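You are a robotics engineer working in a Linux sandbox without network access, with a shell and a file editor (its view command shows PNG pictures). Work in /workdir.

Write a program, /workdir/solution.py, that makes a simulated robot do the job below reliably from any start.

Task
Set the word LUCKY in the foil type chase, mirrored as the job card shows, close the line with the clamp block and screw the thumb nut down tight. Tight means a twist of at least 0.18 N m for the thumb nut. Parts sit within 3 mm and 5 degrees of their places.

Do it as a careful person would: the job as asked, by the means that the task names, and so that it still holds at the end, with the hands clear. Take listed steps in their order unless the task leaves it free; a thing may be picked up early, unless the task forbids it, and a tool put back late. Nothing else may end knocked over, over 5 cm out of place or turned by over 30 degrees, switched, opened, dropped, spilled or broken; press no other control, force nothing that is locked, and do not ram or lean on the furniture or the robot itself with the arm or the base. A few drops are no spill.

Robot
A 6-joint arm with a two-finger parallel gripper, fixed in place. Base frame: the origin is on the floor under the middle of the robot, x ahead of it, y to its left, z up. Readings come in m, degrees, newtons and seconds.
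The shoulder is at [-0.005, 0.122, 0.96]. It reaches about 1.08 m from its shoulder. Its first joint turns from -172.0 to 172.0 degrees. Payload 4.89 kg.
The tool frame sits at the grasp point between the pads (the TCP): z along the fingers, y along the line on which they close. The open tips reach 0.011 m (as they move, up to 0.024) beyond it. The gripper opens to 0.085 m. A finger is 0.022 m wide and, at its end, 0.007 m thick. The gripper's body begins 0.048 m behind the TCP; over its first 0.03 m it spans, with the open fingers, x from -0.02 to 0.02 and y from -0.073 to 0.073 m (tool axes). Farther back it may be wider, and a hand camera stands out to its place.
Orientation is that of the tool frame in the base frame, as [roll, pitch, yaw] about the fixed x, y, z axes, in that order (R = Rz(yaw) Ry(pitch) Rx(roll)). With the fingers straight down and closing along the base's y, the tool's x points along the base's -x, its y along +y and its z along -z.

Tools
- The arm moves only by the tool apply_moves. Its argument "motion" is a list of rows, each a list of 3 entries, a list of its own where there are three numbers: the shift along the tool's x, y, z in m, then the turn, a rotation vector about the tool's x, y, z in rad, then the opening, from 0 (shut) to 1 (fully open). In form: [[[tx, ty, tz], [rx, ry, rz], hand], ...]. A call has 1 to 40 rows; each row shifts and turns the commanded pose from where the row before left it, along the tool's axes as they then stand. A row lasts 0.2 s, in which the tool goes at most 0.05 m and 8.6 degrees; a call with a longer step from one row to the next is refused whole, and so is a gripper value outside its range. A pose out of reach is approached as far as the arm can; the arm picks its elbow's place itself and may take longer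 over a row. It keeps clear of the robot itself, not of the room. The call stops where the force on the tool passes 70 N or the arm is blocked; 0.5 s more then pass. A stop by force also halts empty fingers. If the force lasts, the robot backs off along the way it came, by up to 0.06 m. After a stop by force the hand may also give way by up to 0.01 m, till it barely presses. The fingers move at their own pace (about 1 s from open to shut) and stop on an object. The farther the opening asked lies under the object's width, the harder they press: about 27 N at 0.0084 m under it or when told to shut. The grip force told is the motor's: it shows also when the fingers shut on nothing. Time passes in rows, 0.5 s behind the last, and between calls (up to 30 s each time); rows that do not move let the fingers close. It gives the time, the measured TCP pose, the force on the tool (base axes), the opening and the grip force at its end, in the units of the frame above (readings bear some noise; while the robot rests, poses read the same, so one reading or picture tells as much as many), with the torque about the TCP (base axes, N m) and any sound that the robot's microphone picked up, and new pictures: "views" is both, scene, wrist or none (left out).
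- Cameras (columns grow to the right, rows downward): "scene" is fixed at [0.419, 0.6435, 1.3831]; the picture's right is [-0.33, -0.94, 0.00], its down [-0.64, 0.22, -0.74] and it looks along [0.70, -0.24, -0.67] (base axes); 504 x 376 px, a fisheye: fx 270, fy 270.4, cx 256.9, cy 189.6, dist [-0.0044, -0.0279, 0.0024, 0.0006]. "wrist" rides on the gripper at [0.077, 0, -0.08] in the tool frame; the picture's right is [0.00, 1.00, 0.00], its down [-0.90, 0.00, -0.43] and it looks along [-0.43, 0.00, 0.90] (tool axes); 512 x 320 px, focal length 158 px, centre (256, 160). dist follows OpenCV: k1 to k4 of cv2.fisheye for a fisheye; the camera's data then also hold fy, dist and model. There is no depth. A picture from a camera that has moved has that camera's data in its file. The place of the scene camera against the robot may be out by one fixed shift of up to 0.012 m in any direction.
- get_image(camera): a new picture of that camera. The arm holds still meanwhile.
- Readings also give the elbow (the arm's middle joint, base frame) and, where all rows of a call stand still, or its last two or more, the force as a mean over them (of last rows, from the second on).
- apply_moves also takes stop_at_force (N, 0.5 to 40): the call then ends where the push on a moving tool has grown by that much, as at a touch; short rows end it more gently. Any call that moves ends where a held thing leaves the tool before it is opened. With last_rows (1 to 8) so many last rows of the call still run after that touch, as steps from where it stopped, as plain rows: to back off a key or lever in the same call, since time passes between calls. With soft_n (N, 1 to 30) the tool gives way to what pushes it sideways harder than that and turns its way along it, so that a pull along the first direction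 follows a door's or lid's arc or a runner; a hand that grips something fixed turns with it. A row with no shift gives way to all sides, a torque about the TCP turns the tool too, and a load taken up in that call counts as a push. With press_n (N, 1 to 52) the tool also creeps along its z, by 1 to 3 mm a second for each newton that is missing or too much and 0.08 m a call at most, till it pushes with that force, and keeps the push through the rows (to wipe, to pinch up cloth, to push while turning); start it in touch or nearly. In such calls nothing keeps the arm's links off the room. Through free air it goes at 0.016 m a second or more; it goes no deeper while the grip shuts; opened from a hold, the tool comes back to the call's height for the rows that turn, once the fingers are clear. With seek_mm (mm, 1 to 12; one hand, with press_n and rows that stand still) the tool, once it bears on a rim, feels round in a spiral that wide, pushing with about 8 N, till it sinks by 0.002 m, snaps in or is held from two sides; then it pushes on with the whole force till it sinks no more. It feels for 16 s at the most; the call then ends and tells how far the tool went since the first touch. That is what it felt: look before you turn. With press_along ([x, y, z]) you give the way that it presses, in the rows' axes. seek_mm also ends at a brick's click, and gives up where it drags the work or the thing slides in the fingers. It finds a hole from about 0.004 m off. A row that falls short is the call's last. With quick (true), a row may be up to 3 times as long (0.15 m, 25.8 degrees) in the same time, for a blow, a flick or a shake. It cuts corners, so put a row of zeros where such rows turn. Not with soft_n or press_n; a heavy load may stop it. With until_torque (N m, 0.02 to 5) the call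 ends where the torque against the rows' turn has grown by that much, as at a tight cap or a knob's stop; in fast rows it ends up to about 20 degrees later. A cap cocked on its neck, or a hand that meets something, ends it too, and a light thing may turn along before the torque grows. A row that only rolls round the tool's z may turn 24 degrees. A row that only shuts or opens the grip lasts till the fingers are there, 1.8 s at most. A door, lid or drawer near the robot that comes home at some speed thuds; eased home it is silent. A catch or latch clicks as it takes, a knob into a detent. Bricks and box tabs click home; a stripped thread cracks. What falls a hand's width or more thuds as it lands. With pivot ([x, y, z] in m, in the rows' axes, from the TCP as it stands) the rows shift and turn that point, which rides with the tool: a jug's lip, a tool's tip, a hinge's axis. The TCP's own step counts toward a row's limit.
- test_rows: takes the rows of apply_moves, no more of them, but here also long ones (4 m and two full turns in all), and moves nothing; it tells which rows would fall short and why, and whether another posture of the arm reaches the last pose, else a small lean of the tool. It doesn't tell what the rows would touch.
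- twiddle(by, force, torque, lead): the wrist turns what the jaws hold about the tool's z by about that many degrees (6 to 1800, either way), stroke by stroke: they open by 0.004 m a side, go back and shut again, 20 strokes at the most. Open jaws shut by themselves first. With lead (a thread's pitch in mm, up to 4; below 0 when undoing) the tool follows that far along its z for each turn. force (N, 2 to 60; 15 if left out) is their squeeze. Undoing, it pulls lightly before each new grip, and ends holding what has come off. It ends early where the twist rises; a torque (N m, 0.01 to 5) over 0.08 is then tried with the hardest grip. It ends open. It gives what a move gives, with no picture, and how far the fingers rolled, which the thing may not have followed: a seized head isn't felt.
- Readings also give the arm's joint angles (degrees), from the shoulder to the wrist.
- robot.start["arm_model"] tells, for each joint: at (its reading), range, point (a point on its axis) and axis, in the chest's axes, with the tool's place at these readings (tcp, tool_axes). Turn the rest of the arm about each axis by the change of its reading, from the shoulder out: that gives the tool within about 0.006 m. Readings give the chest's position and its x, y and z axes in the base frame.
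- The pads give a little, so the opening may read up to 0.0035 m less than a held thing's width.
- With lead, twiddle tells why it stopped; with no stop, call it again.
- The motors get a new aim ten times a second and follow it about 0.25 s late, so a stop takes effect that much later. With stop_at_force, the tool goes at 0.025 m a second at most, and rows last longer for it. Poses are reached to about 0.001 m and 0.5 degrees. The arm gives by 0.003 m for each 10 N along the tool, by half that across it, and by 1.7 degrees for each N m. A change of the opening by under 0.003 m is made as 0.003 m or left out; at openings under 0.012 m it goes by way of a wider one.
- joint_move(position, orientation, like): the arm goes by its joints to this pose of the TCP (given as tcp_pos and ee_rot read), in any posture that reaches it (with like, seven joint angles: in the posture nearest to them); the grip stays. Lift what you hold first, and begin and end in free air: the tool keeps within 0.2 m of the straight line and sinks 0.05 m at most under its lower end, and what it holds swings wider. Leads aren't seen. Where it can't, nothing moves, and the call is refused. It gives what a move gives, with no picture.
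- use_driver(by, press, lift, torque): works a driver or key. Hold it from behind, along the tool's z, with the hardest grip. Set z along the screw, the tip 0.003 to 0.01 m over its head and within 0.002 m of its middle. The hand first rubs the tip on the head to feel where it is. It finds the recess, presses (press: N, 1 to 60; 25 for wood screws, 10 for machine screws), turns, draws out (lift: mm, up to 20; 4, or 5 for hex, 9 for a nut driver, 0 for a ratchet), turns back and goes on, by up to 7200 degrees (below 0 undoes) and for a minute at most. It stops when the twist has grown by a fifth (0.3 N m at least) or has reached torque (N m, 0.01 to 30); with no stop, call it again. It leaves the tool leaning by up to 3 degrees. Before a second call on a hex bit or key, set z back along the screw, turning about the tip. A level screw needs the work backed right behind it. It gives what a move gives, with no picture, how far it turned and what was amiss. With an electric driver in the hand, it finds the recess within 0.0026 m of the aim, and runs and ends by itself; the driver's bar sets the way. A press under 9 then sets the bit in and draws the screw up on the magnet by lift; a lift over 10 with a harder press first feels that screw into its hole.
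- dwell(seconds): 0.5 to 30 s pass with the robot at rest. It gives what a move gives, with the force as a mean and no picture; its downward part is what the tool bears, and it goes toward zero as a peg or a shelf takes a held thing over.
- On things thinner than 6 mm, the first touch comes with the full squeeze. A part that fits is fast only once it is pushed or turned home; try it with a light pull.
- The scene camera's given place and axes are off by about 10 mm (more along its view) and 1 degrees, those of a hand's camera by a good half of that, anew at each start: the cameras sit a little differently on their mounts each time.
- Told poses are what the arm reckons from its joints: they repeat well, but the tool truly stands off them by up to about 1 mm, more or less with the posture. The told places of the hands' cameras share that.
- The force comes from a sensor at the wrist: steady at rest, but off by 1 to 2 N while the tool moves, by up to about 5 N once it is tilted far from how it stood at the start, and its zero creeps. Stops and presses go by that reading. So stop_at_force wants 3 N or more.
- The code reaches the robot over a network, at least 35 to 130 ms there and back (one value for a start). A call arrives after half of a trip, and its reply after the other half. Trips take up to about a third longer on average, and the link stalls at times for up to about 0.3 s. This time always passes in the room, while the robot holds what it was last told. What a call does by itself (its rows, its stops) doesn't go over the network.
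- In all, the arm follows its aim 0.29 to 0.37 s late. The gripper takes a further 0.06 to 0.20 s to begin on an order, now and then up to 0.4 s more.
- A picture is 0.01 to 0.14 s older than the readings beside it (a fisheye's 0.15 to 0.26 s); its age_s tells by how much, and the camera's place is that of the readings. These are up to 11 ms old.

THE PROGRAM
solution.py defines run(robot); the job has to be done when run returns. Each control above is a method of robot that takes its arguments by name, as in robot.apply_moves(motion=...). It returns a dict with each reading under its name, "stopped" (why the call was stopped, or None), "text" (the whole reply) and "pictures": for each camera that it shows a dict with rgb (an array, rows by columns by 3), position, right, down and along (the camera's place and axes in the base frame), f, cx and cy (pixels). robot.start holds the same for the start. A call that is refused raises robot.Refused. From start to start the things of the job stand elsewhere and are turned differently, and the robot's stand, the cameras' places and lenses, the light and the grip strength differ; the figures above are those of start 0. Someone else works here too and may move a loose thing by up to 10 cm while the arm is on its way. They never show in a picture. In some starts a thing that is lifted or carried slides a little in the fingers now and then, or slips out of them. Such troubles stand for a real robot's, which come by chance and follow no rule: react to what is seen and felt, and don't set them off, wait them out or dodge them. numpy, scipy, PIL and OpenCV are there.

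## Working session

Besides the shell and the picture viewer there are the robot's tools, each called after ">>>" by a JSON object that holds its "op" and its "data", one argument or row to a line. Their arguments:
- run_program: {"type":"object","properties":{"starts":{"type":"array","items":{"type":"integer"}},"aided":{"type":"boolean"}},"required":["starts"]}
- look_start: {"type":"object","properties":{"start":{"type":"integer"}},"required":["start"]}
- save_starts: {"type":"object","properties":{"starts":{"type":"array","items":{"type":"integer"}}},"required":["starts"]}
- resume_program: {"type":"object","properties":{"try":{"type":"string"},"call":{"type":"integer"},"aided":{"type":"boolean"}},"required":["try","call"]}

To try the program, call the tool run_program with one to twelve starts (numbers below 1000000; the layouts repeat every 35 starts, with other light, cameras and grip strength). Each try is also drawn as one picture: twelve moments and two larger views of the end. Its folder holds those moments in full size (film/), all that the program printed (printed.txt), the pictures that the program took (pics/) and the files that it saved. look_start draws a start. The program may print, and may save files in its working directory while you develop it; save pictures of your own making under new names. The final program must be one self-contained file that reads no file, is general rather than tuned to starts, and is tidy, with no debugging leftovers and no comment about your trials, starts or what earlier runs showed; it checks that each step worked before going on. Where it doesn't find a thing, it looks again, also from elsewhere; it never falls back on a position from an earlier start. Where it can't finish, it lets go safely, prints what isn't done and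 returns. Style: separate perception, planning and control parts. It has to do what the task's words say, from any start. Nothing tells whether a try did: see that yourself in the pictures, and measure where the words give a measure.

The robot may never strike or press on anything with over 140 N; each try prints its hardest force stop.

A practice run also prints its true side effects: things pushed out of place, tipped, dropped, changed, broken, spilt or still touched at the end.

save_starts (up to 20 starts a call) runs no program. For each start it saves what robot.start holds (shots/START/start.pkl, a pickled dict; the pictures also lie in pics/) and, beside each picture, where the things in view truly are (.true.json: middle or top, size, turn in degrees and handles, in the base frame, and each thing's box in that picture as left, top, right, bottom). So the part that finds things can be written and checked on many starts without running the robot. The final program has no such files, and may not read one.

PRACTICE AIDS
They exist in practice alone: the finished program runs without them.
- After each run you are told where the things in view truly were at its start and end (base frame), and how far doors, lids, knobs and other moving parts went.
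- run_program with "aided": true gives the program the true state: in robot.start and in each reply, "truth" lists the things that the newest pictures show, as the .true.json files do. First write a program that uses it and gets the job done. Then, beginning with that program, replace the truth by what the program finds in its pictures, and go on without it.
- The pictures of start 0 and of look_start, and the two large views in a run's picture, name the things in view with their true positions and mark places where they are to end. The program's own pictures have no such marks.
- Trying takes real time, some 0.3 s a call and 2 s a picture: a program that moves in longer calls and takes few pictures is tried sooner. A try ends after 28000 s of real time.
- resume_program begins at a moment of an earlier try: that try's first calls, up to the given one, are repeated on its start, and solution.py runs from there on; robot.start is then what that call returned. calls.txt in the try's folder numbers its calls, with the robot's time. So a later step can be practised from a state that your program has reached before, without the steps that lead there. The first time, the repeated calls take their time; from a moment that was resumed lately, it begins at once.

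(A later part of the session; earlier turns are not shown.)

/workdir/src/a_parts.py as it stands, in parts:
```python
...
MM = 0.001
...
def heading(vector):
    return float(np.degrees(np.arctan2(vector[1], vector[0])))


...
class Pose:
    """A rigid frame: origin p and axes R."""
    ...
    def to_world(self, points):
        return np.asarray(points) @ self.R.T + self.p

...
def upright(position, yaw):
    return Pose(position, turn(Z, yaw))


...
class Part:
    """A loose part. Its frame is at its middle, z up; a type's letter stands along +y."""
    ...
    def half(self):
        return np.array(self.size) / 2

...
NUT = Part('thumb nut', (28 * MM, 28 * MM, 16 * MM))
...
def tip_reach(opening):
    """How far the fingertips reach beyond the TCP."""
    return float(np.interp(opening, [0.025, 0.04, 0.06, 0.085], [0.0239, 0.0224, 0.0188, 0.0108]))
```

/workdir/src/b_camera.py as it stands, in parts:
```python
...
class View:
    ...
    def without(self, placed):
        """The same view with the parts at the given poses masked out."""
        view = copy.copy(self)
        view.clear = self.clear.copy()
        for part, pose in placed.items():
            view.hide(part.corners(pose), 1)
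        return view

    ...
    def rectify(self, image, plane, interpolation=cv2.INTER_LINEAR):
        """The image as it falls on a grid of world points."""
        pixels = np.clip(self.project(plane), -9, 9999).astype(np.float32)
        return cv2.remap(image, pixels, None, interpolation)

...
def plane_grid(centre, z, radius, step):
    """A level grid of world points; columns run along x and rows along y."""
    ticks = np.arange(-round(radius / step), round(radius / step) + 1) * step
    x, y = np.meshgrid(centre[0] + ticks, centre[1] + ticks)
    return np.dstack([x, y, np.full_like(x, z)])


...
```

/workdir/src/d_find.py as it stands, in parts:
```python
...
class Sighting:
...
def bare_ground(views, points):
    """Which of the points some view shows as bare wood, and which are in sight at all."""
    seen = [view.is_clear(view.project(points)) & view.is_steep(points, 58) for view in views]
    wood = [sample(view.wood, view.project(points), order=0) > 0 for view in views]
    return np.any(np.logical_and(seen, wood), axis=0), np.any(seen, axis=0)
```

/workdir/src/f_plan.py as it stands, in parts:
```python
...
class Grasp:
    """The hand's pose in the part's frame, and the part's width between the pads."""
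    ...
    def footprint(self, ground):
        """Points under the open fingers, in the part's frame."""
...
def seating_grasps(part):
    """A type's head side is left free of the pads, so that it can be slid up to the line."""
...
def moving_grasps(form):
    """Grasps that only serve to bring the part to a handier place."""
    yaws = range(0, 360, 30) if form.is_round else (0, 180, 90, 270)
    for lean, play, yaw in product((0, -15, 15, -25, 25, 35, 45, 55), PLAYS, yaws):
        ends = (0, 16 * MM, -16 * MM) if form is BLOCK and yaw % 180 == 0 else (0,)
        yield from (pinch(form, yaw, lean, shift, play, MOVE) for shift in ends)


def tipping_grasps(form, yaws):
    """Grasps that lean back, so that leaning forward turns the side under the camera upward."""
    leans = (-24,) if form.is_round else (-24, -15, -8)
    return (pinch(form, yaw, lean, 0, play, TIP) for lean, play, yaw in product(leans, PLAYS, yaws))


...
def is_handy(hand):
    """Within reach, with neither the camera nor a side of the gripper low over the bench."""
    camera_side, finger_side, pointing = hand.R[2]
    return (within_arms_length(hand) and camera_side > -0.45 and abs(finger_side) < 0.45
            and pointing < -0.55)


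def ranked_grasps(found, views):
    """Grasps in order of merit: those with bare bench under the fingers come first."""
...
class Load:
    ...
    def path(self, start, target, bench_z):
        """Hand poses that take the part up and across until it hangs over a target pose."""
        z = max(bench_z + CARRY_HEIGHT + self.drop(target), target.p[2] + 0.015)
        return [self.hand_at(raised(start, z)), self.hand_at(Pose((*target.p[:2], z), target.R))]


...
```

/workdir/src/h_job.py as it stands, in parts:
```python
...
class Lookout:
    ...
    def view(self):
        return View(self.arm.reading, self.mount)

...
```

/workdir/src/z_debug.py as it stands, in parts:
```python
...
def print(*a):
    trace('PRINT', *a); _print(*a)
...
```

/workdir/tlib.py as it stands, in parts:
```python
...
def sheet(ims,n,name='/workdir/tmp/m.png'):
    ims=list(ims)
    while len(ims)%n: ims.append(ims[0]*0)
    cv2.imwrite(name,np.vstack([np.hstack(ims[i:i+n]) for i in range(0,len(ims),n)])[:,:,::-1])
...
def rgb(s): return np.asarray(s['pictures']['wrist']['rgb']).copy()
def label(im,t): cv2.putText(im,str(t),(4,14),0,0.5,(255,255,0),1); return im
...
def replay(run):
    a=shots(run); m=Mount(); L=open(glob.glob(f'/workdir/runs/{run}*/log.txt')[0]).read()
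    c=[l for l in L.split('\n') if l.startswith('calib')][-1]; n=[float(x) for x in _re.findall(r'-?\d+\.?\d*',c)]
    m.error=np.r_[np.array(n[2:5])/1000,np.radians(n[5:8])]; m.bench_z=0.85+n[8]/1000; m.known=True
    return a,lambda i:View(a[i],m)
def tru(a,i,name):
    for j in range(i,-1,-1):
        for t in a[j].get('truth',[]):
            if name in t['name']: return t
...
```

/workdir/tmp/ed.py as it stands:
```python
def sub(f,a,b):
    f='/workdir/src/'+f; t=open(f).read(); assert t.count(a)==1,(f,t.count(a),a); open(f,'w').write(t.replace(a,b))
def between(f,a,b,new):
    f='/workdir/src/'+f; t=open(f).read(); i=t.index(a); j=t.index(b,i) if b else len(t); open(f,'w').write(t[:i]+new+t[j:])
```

```bash
cd /workdir && cat src/f_plan.py src/g_control.py src/z_debug.py build.py tlib.py lg.sh tmp/x_w.py tmp/x_drop2.py
```

```text
# ======================================================================== planning

BASE_AXIS = np.array([0.06, 0, 0])
SHOULDER, WRIST_LENGTH, WRIST_REACH = np.array([0.06, 0, 0.96]), 0.242, 0.918
CAMERA_IN_HAND = np.array([0.077, 0, -0.08])
CLEAR_SIGHT = turn(Y, -15) @ Z          # a line of sight well clear of the fingers, in tool axes
TRAVEL_HEIGHT = 0.105                   # of the empty hand's TCP over the bench
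CARRY_HEIGHT = 0.062                    # of a carried part's underside
TIPPING_LEAN = 56
PLAYS = (6 * MM, 2.5 * MM)              # between each open pad and the part


def facing(point):
    """The hand's yaw that puts the camera on the robot's side of a point."""
    return heading(BASE_AXIS - point)


def viewpoint(target, yaw, distance, lean=0.0):
    axes = hand_axes(yaw, lean)
    return Pose(target - axes @ (CLEAR_SIGHT * distance + CAMERA_IN_HAND), axes)


def raised(pose, z):
    return pose.shifted(Z * max(0.0, z - pose.p[2]))


def over_the_top(start, goal, z):
    return [raised(start, z), raised(goal, z), goal]


def route(start, goals, roll, pace):
    """Poses a row apart. Turns go the way that keeps the wrist's roll within its range."""
    poses = []
    for goal in goals:
        carried = roll + wrap(facing(goal.p) - facing(start.p))
        roll = wrap(carried - (goal.yaw - start.yaw))
        swing = carried - roll
        tilt = rotvec(turn(Z, -swing) @ goal.R @ start.R.T)
        angle = abs(swing) + np.degrees(np.linalg.norm(tilt))
        count = int(np.ceil(max(np.linalg.norm(goal.p - start.p) / pace, angle / 8) - 0.001))
        poses += [Pose(start.p + (goal.p - start.p) * share,
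                       turn(Z, swing * share) @ turn(tilt * share, np.degrees(1)) @ start.R)
                  for share in (np.arange(count) + 1) / max(count, 1)]
        start = goal
    return poses


def lookouts(toward):
    """Poses on an arc from which to search the whole bench, beginning toward a point."""
    for radius, side in ((0.62, 0), (0.72, 50)):
        for offset in (0, 25, -25, 50, -50, 75, -75):
            place = BASE_AXIS + turn(Z, facing(toward) + offset) @ (-radius, 0, 1.1)
            yield Pose(place, hand_axes(facing(place) + side))


def calibration_poses(centre):
    yaw = facing(centre)
    return [viewpoint(centre, yaw + side, distance, lean) for side, distance, lean in
            ((0, 0.28, 0), (75, 0.23, -14), (40, 0.2, 12), (-75, 0.24, 12), (-40, 0.19, -12))]


def viewpoints(target, distance, bench_z):
    """Poses from which to look at a target, beginning with the one right overhead."""
    yaw = facing(target)
    for side, lean in ((0, 15), (0, -15), (55, -10), (-55, -10), (0, -30), (150, 35), (-150, 35),
                       (45, -30), (-45, -30), (150, 45), (-150, 45), (90, 15), (-90, 15),
                       (130, 0), (-130, 0), (20, -42), (-20, -42)):
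        for reach in np.arange(distance, 0.4, 0.01):
            pose = viewpoint(target, yaw + side, reach, lean)
            if pose.p[2] > bench_z + 0.095:
                yield pose
                break


SEAT, MOVE, TIP = 'seat', 'move', 'tip'     # what a grasp is good for


@dataclass
class Grasp:
    """The hand's pose in the part's frame, and the part's width between the pads."""
    hand: Pose
    width: float
    opening: float
    use: str

    def footprint(self, ground):
        """Points under the open fingers, in the part's frame."""
        edge = self.opening / 2
        x, y = np.meshgrid(np.linspace(-1, 1, 7) * FINGER_HALF_WIDTH, edge + np.arange(0, 9, 2) * MM)
        points = np.column_stack([x.ravel(), y.ravel(), np.full(x.size, tip_reach(self.width))])
        points = self.hand.to_world(np.vstack([points, points * (1, -1, 1)]))
        return points * (1, 1, 0) + ground * Z


def pinch(form, yaw, lean, shift, play, use):
    """A grasp with the pads over the part's upper half, shifted along the part's x."""
    axes = hand_axes(yaw, lean)
    width = form.size[1] if yaw % 180 == 0 or form.is_round else form.size[0]
    depth = 10.8 * MM
    if form is BLOCK and use == SEAT:
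        depth = 7 * MM
    elif form.fallen_from:
        depth = {90: 21 * MM, 180: 14 * MM}[form.tipped] if form.whole is NUT else 14 * MM
    tips = np.array([shift, 0, form.half[2] - depth + FINGER_HALF_WIDTH * abs(axes[2, 0])])
    if form.whole is NUT and form.tipped == 180:
        tips += np.sign(axes[2, 0]) * 5 * MM * axes[:, 0] * (1, 1, 0)
    return Grasp(Pose(tips - axes[:, 2] * tip_reach(width), axes), width, width + 2 * play, use)


def seating_grasps(part):
    """A type's head side is left free of the pads, so that it can be slid up to the line."""
    if part is NUT:
        yield from (pinch(part, yaw, 0, 0, play, SEAT) for play in PLAYS for yaw in range(0, 360, 30))
        return
    for lean, play, yaw in product((0, -10, 10, -18, 18, -25, 25), PLAYS, (0, 180)):
        if part is BLOCK:
            yield from (pinch(part, yaw, lean, shift, play, SEAT) for shift in (0, 10 * MM, -10 * MM))
        else:
            overhang = max(0.0, hand_axes(yaw, lean)[0, 2]) * 10 * MM
            yield pinch(part, yaw, lean, 12.5 * MM - part.half[0] + overhang, play, SEAT)


def moving_grasps(form):
    """Grasps that only serve to bring the part to a handier place."""
    yaws = range(0, 360, 30) if form.is_round else (0, 180, 90, 270)
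    for lean, play, yaw in product((0, -15, 15, -25, 25, 35, 45, 55), PLAYS, yaws):
        ends = (0, 16 * MM, -16 * MM) if form is BLOCK and yaw % 180 == 0 else (0,)
        yield from (pinch(form, yaw, lean, shift, play, MOVE) for shift in ends)


def tipping_grasps(form, yaws):
    """Grasps that lean back, so that leaning forward turns the side under the camera upward."""
    leans = (-24,) if form.is_round else (-24, -15, -8)
    return (pinch(form, yaw, lean, 0, play, TIP) for lean, play, yaw in product(leans, PLAYS, yaws))


def within_arms_length(hand):
    """A quick, generous test of the distance from shoulder to wrist."""
    wrist = hand.p - WRIST_LENGTH * hand.R[:, 2]
    return np.linalg.norm(wrist - SHOULDER) < WRIST_REACH


def is_handy(hand):
    """Within reach, with neither the camera nor a side of the gripper low over the bench."""
    camera_side, finger_side, pointing = hand.R[2]
    return (within_arms_length(hand) and camera_side > -0.45 and abs(finger_side) < 0.45
            and pointing < -0.55)


def ranked_grasps(found, views):
    """Grasps in order of merit: those with bare bench under the fingers come first."""
    def clutter(grasp):
        bare, seen = bare_ground(views, pose.to_world(grasp.footprint(-form.half[2])))
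        return np.mean(seen & ~bare)

    form, pose = found.form, found.pose
    if form.fallen_from:
        grasps = [*tipping_grasps(form, found.tip_yaws), *moving_grasps(form)]
    else:
        grasps = [*(seating_grasps(form) if pose.tilt < 5 else ()), *moving_grasps(form)]
    grasps = [grasp for grasp in grasps if is_handy(pose @ grasp.hand)]
    if pose.p[2] - form.half[2] > views[0].mount.bench_z + MM:
        return grasps
    views = [view.without({form: pose}) for view in views]
    shares = np.array([clutter(grasp) for grasp in grasps])
    return [grasps[k] for k in np.argsort(shares > shares.min(initial=1) + 0.1, kind='stable')]


def is_ruled_out(hand, opening, blocked):
    """Whether the fingers would come down where they have met something before."""
    tips = tip_reach(opening) * Z
    return any(abs(hand.R[:, 1] @ other.R[:, 1]) > 0.95 and opening > other_opening - MM
               and apart(hand.to_world(tips), other.to_world(tips)) < 8 * MM
               for other, other_opening in blocked)


def free_spots(views, near, bench_z):
    """Wide patches of bare wood within easy reach, the nearest first."""
    step = 4 * MM
    plane = plane_grid(near, bench_z, 0.5, step)
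    bare = cv2.medianBlur(bare_ground(views, plane)[0].astype(np.uint8), 3)
    room = cv2.distanceTransform(bare, cv2.DIST_L2, 5) * step
    radius = np.linalg.norm((plane - BASE_AXIS)[..., :2], axis=2)
    merit = np.where((radius > 0.5) & (radius < 0.84) & (room > 0.04),
                     2 + 5 * np.minimum(room, 0.07) - np.linalg.norm(plane - near, axis=2), -9)
    return [plane[cell] for cell in peaks(merit, 6, 0.05 / step) if merit[cell] > 0]


@dataclass
class Load:
    """A part in the hand: its pose in the tool's frame and its width between the pads."""
    form: Part
    pose: Pose
    width: float

    def hand_at(self, target):
        return target @ self.pose.inverse()

    def drop(self, pose):
        """How far the part reaches under its middle at a pose."""
        return float(np.abs(pose.R[2]) @ self.form.half)

    def path(self, start, target, bench_z):
        """Hand poses that take the part up and across until it hangs over a target pose."""
        z = max(bench_z + CARRY_HEIGHT + self.drop(target), target.p[2] + 0.015)
        return [self.hand_at(raised(start, z)), self.hand_at(Pose((*target.p[:2], z), target.R))]


def level_rests(load, spots, yaw):
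    return [upright(spot + load.form.half[2] * Z, yaw) for spot in spots]


def tipped_rests(load, spots, views):
    """Poses on an edge from which the part falls over, with room behind for the leaning hand."""
    rests = []
    for spot, side in product(spots[:4], (145, -145, 100, -100, 50, -50)):
        yaw = facing(spot) + side
        pose = Pose(spot, hand_axes(yaw, TIPPING_LEAN) @ load.pose.R)
        behind = upright(spot, yaw).to_world(plane_grid((-0.08, 0), 0, 0.07, 0.01))
        rests.append((bare_ground(views, behind)[0].mean(), pose.shifted(load.drop(pose) * Z)))
    return [pose for _, pose in sorted(rests, key=lambda rest: -min(rest[0], 0.95))][:8]

# ======================================================================== control

class Arm:
    """Sends paths as rows. Its aim is the commanded pose, reckoned from rows and readings."""

    def __init__(self, robot):
        self.robot = robot
        self.opening = FULL_OPENING
        self.note(robot.start)

    def note(self, reading, aim=None):
        self.reading = reading
        self.pose = measured_pose(reading)
        self.aim = aim or self.pose

    def route(self, goals, pace):
        return route(self.aim, goals, self.reading['joint angles'][-1], pace)

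    def rows(self, poses):
        """Rows as the robot rounds them, and the pose at which they end."""
        rows, aim = [], self.aim
        for pose in poses:
            step = aim.inverse() @ pose
            shift, spin = step.p.round(4), rotvec(step.R).round(3)
            rows.append([shift.tolist(), spin.tolist(), self.opening / FULL_OPENING])
            aim = aim.nudged(np.append(shift, spin))
        return rows, aim

    def can_reach(self, goals):
        poses = self.route(goals, 0.1)
        keep = np.linspace(len(poses) - 1, 0, min(len(poses), 40)).round().astype(int)[::-1]
        rows, _ = self.rows([poses[k] for k in keep] or [self.aim])
        try:
            return not self.robot.test_rows(motion=rows).get('would fall short')
        except self.robot.Refused:
            return False

    def move(self, *goals, opening=None, pace=0.045, look=False, **options):
        """Goes through the goals; returns None, or why it stopped short."""
        self.opening = self.opening if opening is None else opening
        poses = self.route(goals, pace)
        poses.append(poses[-1] if poses else self.aim)
        while poses:
            batch, poses = poses[:40], poses[40:]
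            rows, aim = self.rows(batch)
            start = self.aim
            views = 'wrist' if look and not poses else 'none'
            reading = self.robot.apply_moves(motion=rows, views=views, **options)
            self.note(reading, aim)
            stopped = reading['stopped'] or ('out of reach' in reading['text'] and 'out of reach')
            if stopped:
                self.aim = self.pose
                if 'stop_at_force' in options and 'measured one' not in reading['text']:
                    way = unit(aim.p - start.p)
                    self.aim = Pose(start.p + way * ((self.pose.p - start.p) @ way), aim.R)
                return stopped
        drift = self.aim.inverse() @ self.pose
        self.aim = self.aim.nudged(0.5 * np.append(drift.p, rotvec(drift.R)))
        return None

    def feel(self, goal, force, pace=2 * MM, look=False):
        """Moves straight and slowly until a touch; returns how far it stayed short."""
        way = unit(goal.p - self.aim.p)
        self.move(goal, pace=pace, look=look, stop_at_force=force)
        return float((goal.p - self.pose.p) @ way)

    def holds(self, width):
        return abs(self.reading['opening'] - width) < 3.5 * MM

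    def seek(self):
        """Bears down on what is under the held part and feels round for a hole."""
        rows, _ = self.rows([self.aim] * 5)
        down = self.aim.R.T @ -Z
        self.note(self.robot.apply_moves(motion=rows, press_n=8, seek_mm=3,
                                         press_along=down.round(3).tolist()))

    def screw(self, degrees):
        """Turns what the jaws hold; returns how far they rolled, and whether it came tight."""
        self.note(self.robot.twiddle(by=degrees, force=15, torque=NUT_TORQUE,
                                     lead=float(np.copysign(THREAD_PITCH / MM, degrees))))
        self.opening = self.reading['opening']
        return self.reading['fingers rolled'], 'torque asked' in (self.reading['stopped'] or '')
import pickle as _pickle, time as _time
np.set_printoptions(suppress=True, precision=2, linewidth=220)
_LOG = open('log.txt', 'w')
_SHOTS = []
_print = print
def trace(*a):
    _print(*[round(float(x), 3) if isinstance(x, (float, np.floating)) else x for x in a], file=_LOG, flush=True)
def print(*a):
    trace('PRINT', *a); _print(*a)
class _Recorder:
    def __init__(s, robot):
        s._r = robot; s.start = robot.start; s.Refused = robot.Refused; s.n = 0
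        _SHOTS.append({**robot.start, 'pictures': {'wrist': robot.start['pictures']['wrist']}} if 'wrist' in (robot.start.get('pictures') or {}) else robot.start)
    def __getattr__(s, name):
        def call(**kw):
            s.n += 1
            l = getattr(s._r, name)(**kw)
            if name == 'test_rows':
                if l.get('would fall short'): trace('   #%d test_rows' % s.n, str(l.get('would fall short'))[:110])
                return l
            pic = ''
            if l.get('pictures'): pic = 'PIC%d' % len(_SHOTS); _SHOTS.append(l)
            extra = [('FSTOP' if 'as much as was asked' in x else x[:90]) for x in l['text'].split('\n') if x.split(':')[0] not in ('mean force','time','tcp_pos','ee_rot','force','wrist_torque','opening','grasp_force','joint angles','elbow','chest position','chest axes',"joints allow a turn about the tool's z of") and 'picture' not in x]
            trace('   #%d' % s.n, name[:5], len(kw.get('motion', [])), 't', l['time'], np.array(l['tcp_pos']) * 1000, np.array(l['ee_rot']), 'F', np.array(l['force']), 'T', np.array(l['wrist_torque']), 'op', round(l['opening'] * 1000, 1), pic, *extra)
            return l
        return call
_run = run
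def run(robot):
    t = _time.process_time()
    try:
        _run(_Recorder(robot))
    except Exception:
        import traceback; trace(traceback.format_exc()); raise
    finally:
        trace('cpu', _time.process_time() - t)
        _pickle.dump(_SHOTS, open('shots.pkl', 'wb'))
import sys, glob
mode=sys.argv[1]; extra=sys.argv[2:]
files=sorted(glob.glob('src/[a-y]_*.py'))+extra
text='\n'.join(open(f).read() for f in files)
if mode=='final': text=''.join(l for l in text.splitlines(True) if not l.rstrip().endswith('#DBG'))
else: text+='\n'+open('src/z_debug.py').read()
compile(text,'solution.py','exec'); open('solution.py','w').write(text); print(len(text.splitlines()),'lines')
import pickle, json, glob, time, sys
import numpy as np, cv2
np.set_printoptions(suppress=True,precision=2,linewidth=200)
def trace(*a): print(*[round(float(x),3) if isinstance(x,(float,np.floating)) else x for x in a])
for _f in sorted(glob.glob('/workdir/src/[a-y]_*.py')): exec(compile(open(_f).read(),_f,'exec'))
def start(s):
    d=pickle.load(open(f'/workdir/shots/{s}/start.pkl','rb')); t={}
    for c in ['scene','wrist']:
        for x in json.load(open(f'/workdir/shots/{s}/pics/000_{c}.true.json'))['things']: t[x['name']]=x
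    return d,t
def draw(v,im,outline,pose,col=(0,255,0),k=1):
    e=outline(pose.to_local(v.camera.p))
    for u in (v.project(pose.to_world(e[:,:3]))+0.5)*k-0.5: cv2.circle(im,(int(round(u[0])),int(round(u[1]))),0,col,-1)
def sheet(ims,n,name='/workdir/tmp/m.png'):
    ims=list(ims)
    while len(ims)%n: ims.append(ims[0]*0)
    cv2.imwrite(name,np.vstack([np.hstack(ims[i:i+n]) for i in range(0,len(ims),n)])[:,:,::-1])
def shots(run): return pickle.load(open(glob.glob(f'/workdir/runs/{run}*/shots.pkl')[0],'rb'))
def rgb(s): return np.asarray(s['pictures']['wrist']['rgb']).copy()
def label(im,t): cv2.putText(im,str(t),(4,14),0,0.5,(255,255,0),1); return im
def load(run,upto=9):
    a=shots(run); m=Mount(); V=[View(x,m) if x.get('pictures') else None for x in a]; truth={}
    for x in a[::-1]:
        for t in x.get('truth',[]): truth[t['name']]=t
    k=[i for i,x in enumerate(a) if x['opening']<0.06][0]
    g=globals(); tr=g['trace']; g['trace']=lambda *a:0
    calibrate(m,V[1:k],np.array(truth['type chase']['centre'])); g['trace']=tr
    for v in V: v.correct(); v.mask_gripper()
    return a,V,truth,k
import re as _re
def replay(run):
    a=shots(run); m=Mount(); L=open(glob.glob(f'/workdir/runs/{run}*/log.txt')[0]).read()
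    c=[l for l in L.split('\n') if l.startswith('calib')][-1]; n=[float(x) for x in _re.findall(r'-?\d+\.?\d*',c)]
    m.error=np.r_[np.array(n[2:5])/1000,np.radians(n[5:8])]; m.bench_z=0.85+n[8]/1000; m.known=True
    return a,lambda i:View(a[i],m)
def tru(a,i,name):
    for j in range(i,-1,-1):
        for t in a[j].get('truth',[]):
            if name in t['name']: return t
def crop(v,p,outline=None,half=28,size=200):
    k=max(1,size//(2*half)+1); u=v.project(p.p[None])[0].round().astype(int).clip(0,[511,319]); im=cv2.resize(np.pad(v.rgb.astype(np.uint8),((half,half),(half,half),(0,0))),None,fx=k,fy=k,interpolation=cv2.INTER_CUBIC)
    if outline:
        e=outline(p.to_local(v.camera.p))
        for q in (v.project(p.to_world(e[:,:3]))+half+0.5)*k-0.5: cv2.circle(im,(int(round(q[0])),int(round(q[1]))),1,(0,255,0),-1)
    return cv2.resize(im[u[1]*k:(u[1]+2*half)*k,u[0]*k:(u[0]+2*half)*k],(size,size),interpolation=cv2.INTER_AREA)
def face(v,part,p,size=200):
    g=plane_grid((0,0),part.half[2]-0.2*MM,0.018,0.036/size)[::-1]; im=v.rectify(v.rgb,p.to_world(g),cv2.INTER_CUBIC).clip(0,255).astype(np.uint8)[:size,:size].copy()
    for s in FONT[part.letter][1]: cv2.polylines(im,[(np.array(s)*[1,-1]*size/36+size/2).astype(np.int32)],False,(255,0,0),1)
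    return im
def drops(run):
    a,V=replay(run); L=open(glob.glob(f'/workdir/runs/{run}*/log.txt')[0]).read().split('\n'); out=[]; cur=None
    parts={p.name:p for p in [*LINE,BLOCK,NUT]}
    for l in L:
        m=_re.match(r'DROP (.*?) (\d+) \[.*?\] (.*)',l)
        if m: cur=(parts[m[1]],int(m[2]),eval(m[3]))
        m=_re.match(r'END (.*?) (\d+)',l)
        if m: out.append((cur[0],cur[2],[V(i) for i in range(cur[1],int(m[2])+1)]))
    return out
#!/bin/bash
# lg.sh RUN_start  : traces only (plus stops)
grep -v '^   #[0-9]* test_rows' runs/$1*/log.txt | grep -Ev '^   #.* op [0-9.]+ *(PIC[0-9]+)? *(FSTOP)? *$' | sed -E 's/array//g; s/np.float64//g; s/^   (#[0-9]+ [a-z]+) .* op /   \1 op /; s/ +/ /g' | cut -c1-${2:-170}
_WHICH = 'YCLkt'
_dropped = set()
_lower = Setter.lower
def _drop_lower(s):
    arm, eyes, part = s.arm, s.eyes, s.load.form
    if part in _dropped or part.name[-1] not in _WHICH: return _lower(s)
    _dropped.add(part)
    rng = np.random.default_rng(int(abs(eyes.mount.error[0] * 1e8)) + len(_dropped))
    pose = arm.aim @ s.load.pose; goal = eyes.chase @ seat(part)
    share = rng.uniform(0.1, 0.5) if part in (NUT, BLOCK) else min(1, rng.uniform(0.2, 1.25))
    place = pose.p + (goal.p - pose.p) * share
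    if s.carry(upright(place, pose.yaw + wrap(goal.yaw - pose.yaw) * share)):
        held = arm.aim @ s.load.pose
        lean = rng.uniform(50, 70) if part is NUT else rng.uniform(30, 60)
        roll = rng.uniform(50, 60) * rng.choice([-1, 1]) if part is BLOCK else rng.uniform(-10, 10)
        if part is BLOCK: lean = 0
        tilted = Pose(held.p + (0.012 if part is BLOCK else -0.01) * Z, turn(arm.aim.R[:, 0], roll) @ turn(arm.aim.R[:, 1], lean) @ held.R)
        if arm.can_reach([s.load.hand_at(tilted)]): arm.move(s.load.hand_at(tilted))
        arm.move(opening=0.05); arm.move(opening=0); s.still_holds()
        trace('DROPPED', part.name, [t for t in arm.reading.get('truth', []) if t['name'].startswith(part.name.lower())])
    return False
Setter.lower = _drop_lower
```

```bash
cd /workdir && ./lg.sh 018_start8 200 | grep -Ev '^(sightings|  ?solve)' | tail -n 60; ls runs/018_start8; cat runs/018_start8/printed.txt
```

```text
spot [0.6, 0.5, 0.38, 0.25]
settle [(([ 455.53, -473.86, 849.47]), -0.05, 0.66), (([ 455.16, -473.89, 849.47]), 179.96, 1.04)]
calib 665 0.34 [-2.12 -0.31 1.78] [-0.42 -0.18 -0.24] -0.789 [0.07 0.11 0.09 0.26 0.21 0.15 0.11]
settle [(([ 455.63, -473.79, 849.21]), -0.08, 0.68), (([ 455.09, -473.81, 849.21]), 179.94, 1.07)]
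plan letter Y seat [ 1.5 0. 24.6] 0.0 0.0 0.037
track letter Y [0.08 0.03 0. ] -0.274 1.059
pick 0.224
 #29 apply op 0.0 stopped in row 7: the held thing left the tool; the commanded pose is now the measured one
SLIPPED letter Y [ 593. -466.5 933.3]
DROPPED letter Y [{'name': 'letter y type', 'centre': [0.588, -0.529, 0.865], 'size': [0.022, 0.025, 0.023], 'yaw': -135.0, 'tilt': 163, 'foot_top_z': [0.849, 0.88]}]
sides {0: 0.06283403493449512, 90: 0.017073978119642983, 180: 0.012552756971373076, 270: 0.019605019129676257}
plan letter Y tip [-9.72 0. 23.81] -180.0 -24.0 0.037
track letter Y [-0.18 -0.78 0. ] 0.121 0.733
pick 0.436
aside tip [ 270.2 -532.74 862.04] 3.102
sides {0: 0.025205223341025228, 90: 0.0160756644776327, 180: 0.4510963498078699, 270: 0.023817758913912673}
plan letter Y tip [-9.72 0. 23.31] -180.0 -24.0 0.037
track letter Y [ 0.83 -0.16 0. ] -1.618 1.12
pick 0.278
aside tip [ 278.85 -514.72 861.66] 4.886
plan letter Y seat [ 1.5 0. 24.6] 0.0 0.0 0.037
track letter Y [-0.14 0.1 0. ] -0.177 1.042
pick 0.09
inhand letter Y [-1.5 1.58 0. ] 0.0 [-0.85 1.87 -0. ] [ 0. 5.63 -0. ] [0.7 0.9]
follow [ 0.08 -0.07 0. ] 0.018 0.657
lower letter Y 0 0 err [-0.12 -0.36 0.68] 0.033 T [0.09 0.03 0. ]
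push 3.252 [ 1.4 0. -0.5]
follow [-0.34 0.36 0. ] 0.013 0.687
seated letter Y [0.28 0.35 0. ] -0.683 1.02
plan letter K seat [ 2. 0. 24.6] 0.0 0.0 0.037
track letter K [-0.05 -0.13 0. ] -0.776 1.032
pick 0.689
inhand letter K [ 0.1 -0.76 -0. ] 0.0 [ 0.46 -0.77 0.09] [-0. 1.93 -0. ] [0.92 0.93]
follow [ 0.62 -0.42 0. ] -0.057 0.663
lower letter K 0 0 err [-0.19 -0.06 0.7 ] -0.013 T [-0.02 0.03 0. ]
push 4.249 [ 1.1 0.5 -0.7]
follow [ 0.02 -0.11 0. ] 0.049 0.7
seated letter K [0.32 0.13 0. ] -0.772 1.029
plan letter C seat [ 3. 0. 24.6] 0.0 0.0 0.037
track letter C [ 0.4 -0.3 0. ] -0.928 1.061
pick 0.254
SLIPPED letter C [ 500.8 -475. 932.4]
DROPPED letter C [{'name': 'letter c type', 'centre': [0.459, -0.476, 0.881], 'size': [0.019, 0.025, 0.023], 'yaw': -179.0, 'tilt': 72, 'foot_top_z': [0.866, 0.897]}]
sides {0: 0.6695584174838127, 90: 0.03951845769973852, 180: 0.07909156392577738, 270: 0.06974290991057594}
plan letter C tip [ 9.72 0. 24.81] 0.0 -24.0 0.031
track letter C [ 0.07 -0.05 0. ] 0.329 0.965
pick -0.208
 #239 apply op 0.0 PIC98 stopped in row 7: the held thing left the tool; the commanded pose is now the measured one
SLIPPED letter C [ 429.8 -479.2 948.5]
sides {0: 0.41027634367595134, 90: 0.34267532227484787, 180: 0.012192429617907542, 270: 0.03433033896111033}
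plan letter C move [ 0. 0. 19.4] -180.0 0.0 0.037
track letter C [ 0.39 -0.17 -0. ] -0.968 0.997
pick 13.484
sides {0: 0.40732415701526115, 90: 0.3750346983705501, 180: 0.012685305698267374, 270: 0.043854391721295516}
plan letter C move [ 0. 0. 19.4] -180.0 0.0 0.03
track letter C [ 0.29 -0.19 0. ] -0.838 1.059
pick 9.179
sides {0: 0.36825813757274245, 90: 0.3758760684583079, 180: 0.014564306121643514, 270: 0.038220560373581604}
PRINT Not done: letter C, letter U, letter L, clamp block, thumb nut (the letter C cannot be reached).
cpu 272.543
calls.txt
film
film.png
log.txt
pics
printed.txt
shots.pkl
solution.py
Not done: letter C, letter U, letter L, clamp block, thumb nut (the letter C cannot be reached).
```

```bash
cd /workdir && cat > tmp/v1.py <<'E'
from tlib import *
a,V=replay('018_start8'); print(len(a))
n=len(a)
ims=[label(rgb(a[i]),i) for i in (98,99,100,101,102,103,104,105,106)]
sheet(ims,3)
print(tru(a,n-1,'letter c'))
E
python -c "exec(open('tmp/v1.py').read())"
```

```text
125
{'name': 'letter c type', 'centre': [0.421, -0.476, 0.879], 'size': [0.019, 0.025, 0.023], 'yaw': -91.0, 'tilt': 122, 'foot_top_z': [0.865, 0.893]}
```

View /workdir/tmp/m.png

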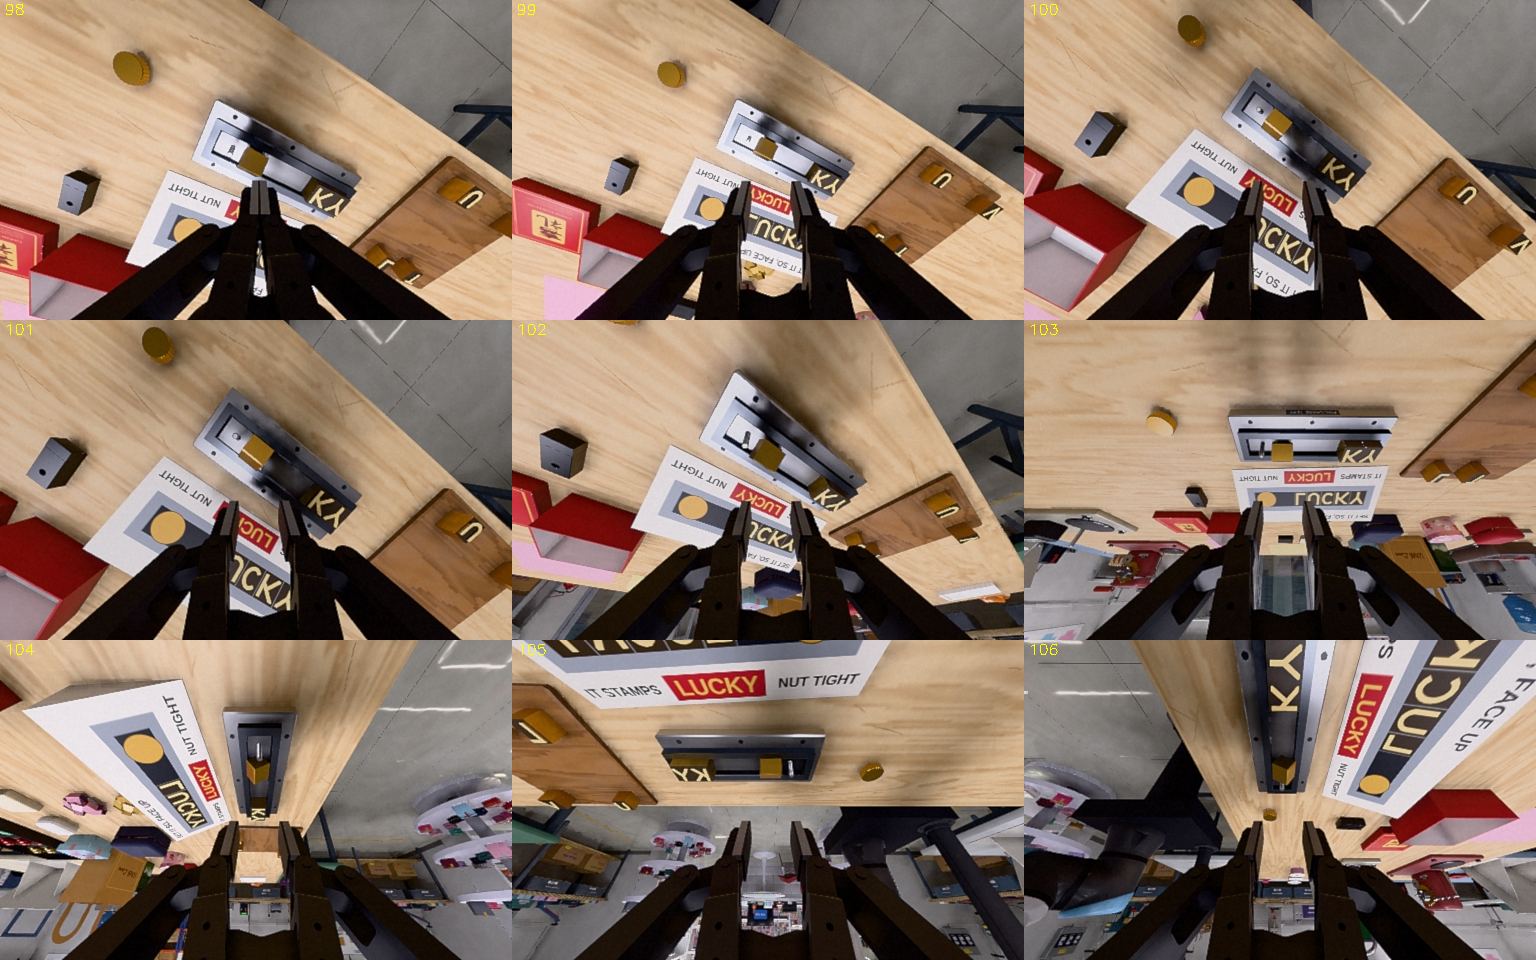

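```bash
cd /workdir && cp -r src src_v2 && cat tmp/ed.py && grep -h -E '^(screw|seek|lower thumb|inhand thumb|seated (thumb|clamp))' runs/01[4-8]*/log.txt | cut -c1-170 | tail -n 42; grep -h 'twidd' runs/016_start0*/log.txt | cut -c1-420
```

```text
def sub(f,a,b):
    f='/workdir/src/'+f; t=open(f).read(); assert t.count(a)==1,(f,t.count(a),a); open(f,'w').write(t.replace(a,b))
def between(f,a,b,new):
    f='/workdir/src/'+f; t=open(f).read(); i=t.index(a); j=t.index(b,i) if b else len(t); open(f,'w').write(t[:i]+new+t[j:])
seated clamp block [-0.73  0.35  0.  ] 0.275 0.577
inhand thumb nut [ 2.15 -0.91 -0.  ] 0.0 [ 3.74 -0.86  2.06] [ 0.   -3.28  0.  ] [0.83 0.82]
lower thumb nut 0 0 short 4.874 err [-0.09  0.76  4.87] 0.289 T [-0.08 -0.01 -0.03]
seated thumb nut [0.42 0.34 0.  ] -0.371 1.055
seated clamp block [-0.92 -0.43  0.  ] -0.135 0.643
inhand thumb nut [ 0.1  -0.53  0.  ] 0.0 [ 1.64 -0.16 -1.87] [0.   3.57 0.  ] [0.92 0.86]
lower thumb nut 0 0 err [0.39 0.12 5.19] -0.001 T [ 0.08 -0.12  0.  ]
seek [0.18 0.19 4.79]
screw 720.0 False [650.2 -20.5 916. ]
screw 1440.0 False [650.2 -20.4 915.3]
screw 1879.0 True [650.8 -20.3 914.4]
seated thumb nut [0.3 0.3 0. ] 0.166 0.879
seated clamp block [-0.54 -0.52  0.  ] -0.484 0.694
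inhand thumb nut [ 0.38 -0.69 -0.  ] 0.0 [ 1.69 -0.74 -1.72] [ 0.    3.44 -0.  ] [0.82 0.89]
lower thumb nut 0 0 err [0.91 0.16 7.76] 0.094 T [-0.01 -0.13 -0.02]
seek [1.41 0.16 7.36]
screw 720.0 False [ 295.  -474.7  918.3]
screw 1440.0 False [ 295.2 -474.3  916.4]
screw 1876.0 True [ 295.4 -474.5  918.6]
seated thumb nut [0.09 0.16 0.  ] 0.217 0.837
seated clamp block [-0.2  -0.76  0.  ] -0.558 0.49
inhand thumb nut [ 2.87  1.99 -0.  ] 0.0 [2.76 1.96 0.09] [ 1.78 -0.    0.  ] [1.09 1.04]
lower thumb nut 0 0 err [ 0.38 -0.11  5.2 ] -0.212 T [-0.16 -0.12  0.  ]
seek [ 0.52 -0.26  5.  ]
screw 720.0 False [580.6 -19.7 916.6]
screw 1440.0 False [581.1 -19.9 915.2]
screw 1863.0 True [581.1 -19.6 913.9]
seated thumb nut [-0.03 -0.45  0.  ] -1.294 0.926
   #133 twidd 0 t 295.8 [650.2 -20.5 916. ] [179.3  -0.9  43.1] F [0.1 0.1 0.1] T [-0.01  0.02  0.01] op 41.6  fingers rolled: 720.0 strokes: 5
   #134 twidd 0 t 347.3 [650.2 -20.4 915.3] [178.9  -1.   43.6] F [ 0.   0.3 -0.1] T [-0.04  0.    0.01] op 41.6  fingers rolled: 720.0 strokes: 5
   #135 twidd 0 t 392.8 [650.8 -20.3 914.4] [ 179.9    1.5 -172.8] F [ 0.   0.5 -0.8] T [-0.07  0.01  0.  ] op 41.6  fingers rolled: 439.0 strokes: 5 stopped: the twist at the wrist rose to the torque asked for
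```

```bash
cd /workdir && cat > tmp/v1.py <<'E'
from tlib import *
ims=[]
for run in ('018_start12','016_start0','016_start5'):
    a,V=replay(run); L=open(glob.glob(f'runs/{run}*/log.txt')[0]).read().split('\n')
    last=None; got=[]
    for l in L:
        m=_re.search(r'PIC(\d+)',l)
        if m: last=int(m[1])
        if l.startswith(('track clamp','hole','inhand clamp')): got.append(last)
    for i in got[-6:]:
        t=tru(a,i,'clamp block'); p=upright(t['centre'],t['yaw'])
        v=V(i); g=plane_grid((0,0),0.0095,0.036,0.0003)[50:-50]
        ims.append(label(v.rectify(v.rgb,p.to_world(g),cv2.INTER_CUBIC).clip(0,255).astype(np.uint8).copy(),f'{run[4:]} {i} t{t.get("tilt")}'))
    while len(ims)%6: ims.append(ims[0]*0)
sheet(ims,6)
E
sed -i 's/^from tlib import \*/from tlib import *; import re as _re/' tmp/v1.py; python -c "exec(open('tmp/v1.py').read())"
```

```text
(no output)
```

View /workdir/tmp/m.png

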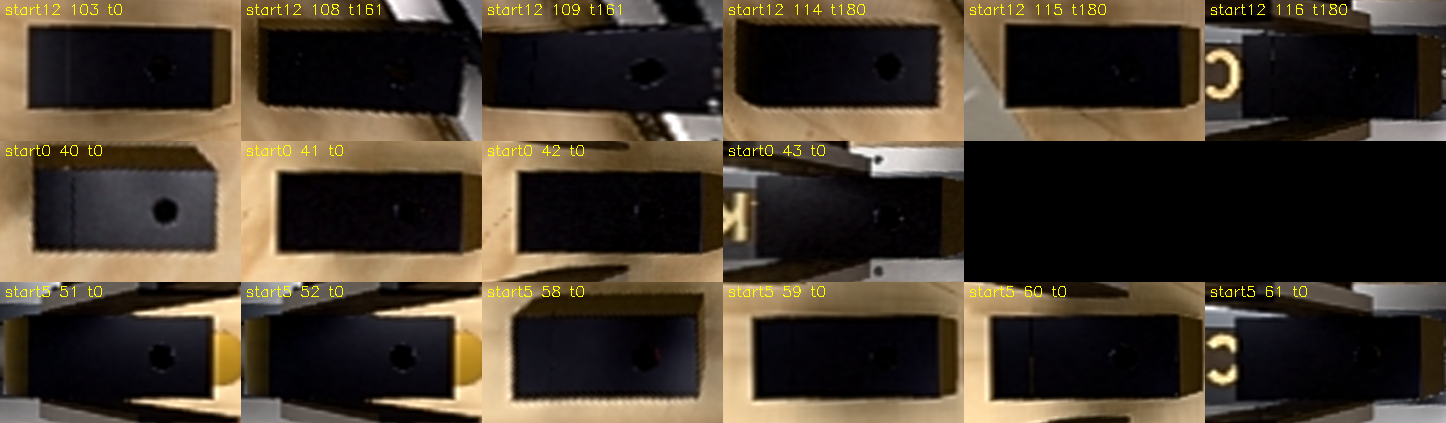

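```bash
cd /workdir && cat > tmp/e1.py <<'E'
import sys; sys.path.insert(0,'tmp')
from ed import *
# ---- grasps
sub('f_plan.py','''    """The hand's pose in the part's frame, and the part's width between the pads."""
    hand: Pose
    width: float
    opening: float
    use: str
''','''    """The hand's pose in the part's frame, and how the part lies between the pads."""
    hand: Pose
    width: float
    depth: float
    opening: float
    use: str
''')
sub('f_plan.py','''    return Grasp(Pose(tips - axes[:, 2] * tip_reach(width), axes), width, width + 2 * play, use)''',
'''    hand = Pose(tips - axes[:, 2] * tip_reach(width), axes)
    return Grasp(hand, width, depth, width + 2 * play, use)''')
between('f_plan.py','def ranked_grasps(','def is_ruled_out','''def handy_grasps(found):
    """The grasps of a sighted part that the hand can take, in order of merit."""
    form, pose = found.form, found.pose
    if form.fallen_from:
        best = tipping_grasps(form, found.tip_yaws)
    else:
        best = seating_grasps(form) if pose.tilt < 5 else ()
    return [grasp for grasp in (*best, *moving_grasps(form)) if is_handy(pose @ grasp.hand)]


def uncluttered_first(grasps, found, views):
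    """The same grasps, beginning with those that have bare bench under the fingers."""
    def clutter(grasp):
        bare, seen = bare_ground(views, found.pose.to_world(grasp.footprint(-found.form.half[2])))
        return np.mean(seen & ~bare)

    views = [view.without({found.form: found.pose}) for view in views]
    shares = np.array([clutter(grasp) for grasp in grasps])
    return [grasps[k] for k in np.argsort(shares > shares.min(initial=1) + 0.1, kind='stable')]


def envelopes(found):
    """Level boxes round a part, for a level hand to take it by its edges as a last resort."""
    level_axis = min(found.pose.R.T[:2], key=lambda axis: abs(axis[2]))
    for yaw in (0, 45):
        frame = upright(found.pose.p, heading(level_axis) + yaw)
        size = np.abs(frame.R.T @ found.pose.R) @ found.form.size
        yield Sighting(Part(found.form.name, tuple(size), '', found.form.whole, ASKEW), frame, 0.0)


''')
sub('f_plan.py','''    elif form.fallen_from:
        depth = {90: 21 * MM, 180: 14 * MM}[form.tipped] if form.whole is NUT else 14 * MM
''','''    elif form.fallen_from:
        depth = min(form.size[2] - 3 * MM, form.half[2] + (3.5 * MM if form.tipped != 90 or form.whole is not NUT else 7 * MM))
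''')
E
python - <<'E'
print(open('/workdir/src/f_plan.py').read().count('depth'))
E
```

```text
4
```

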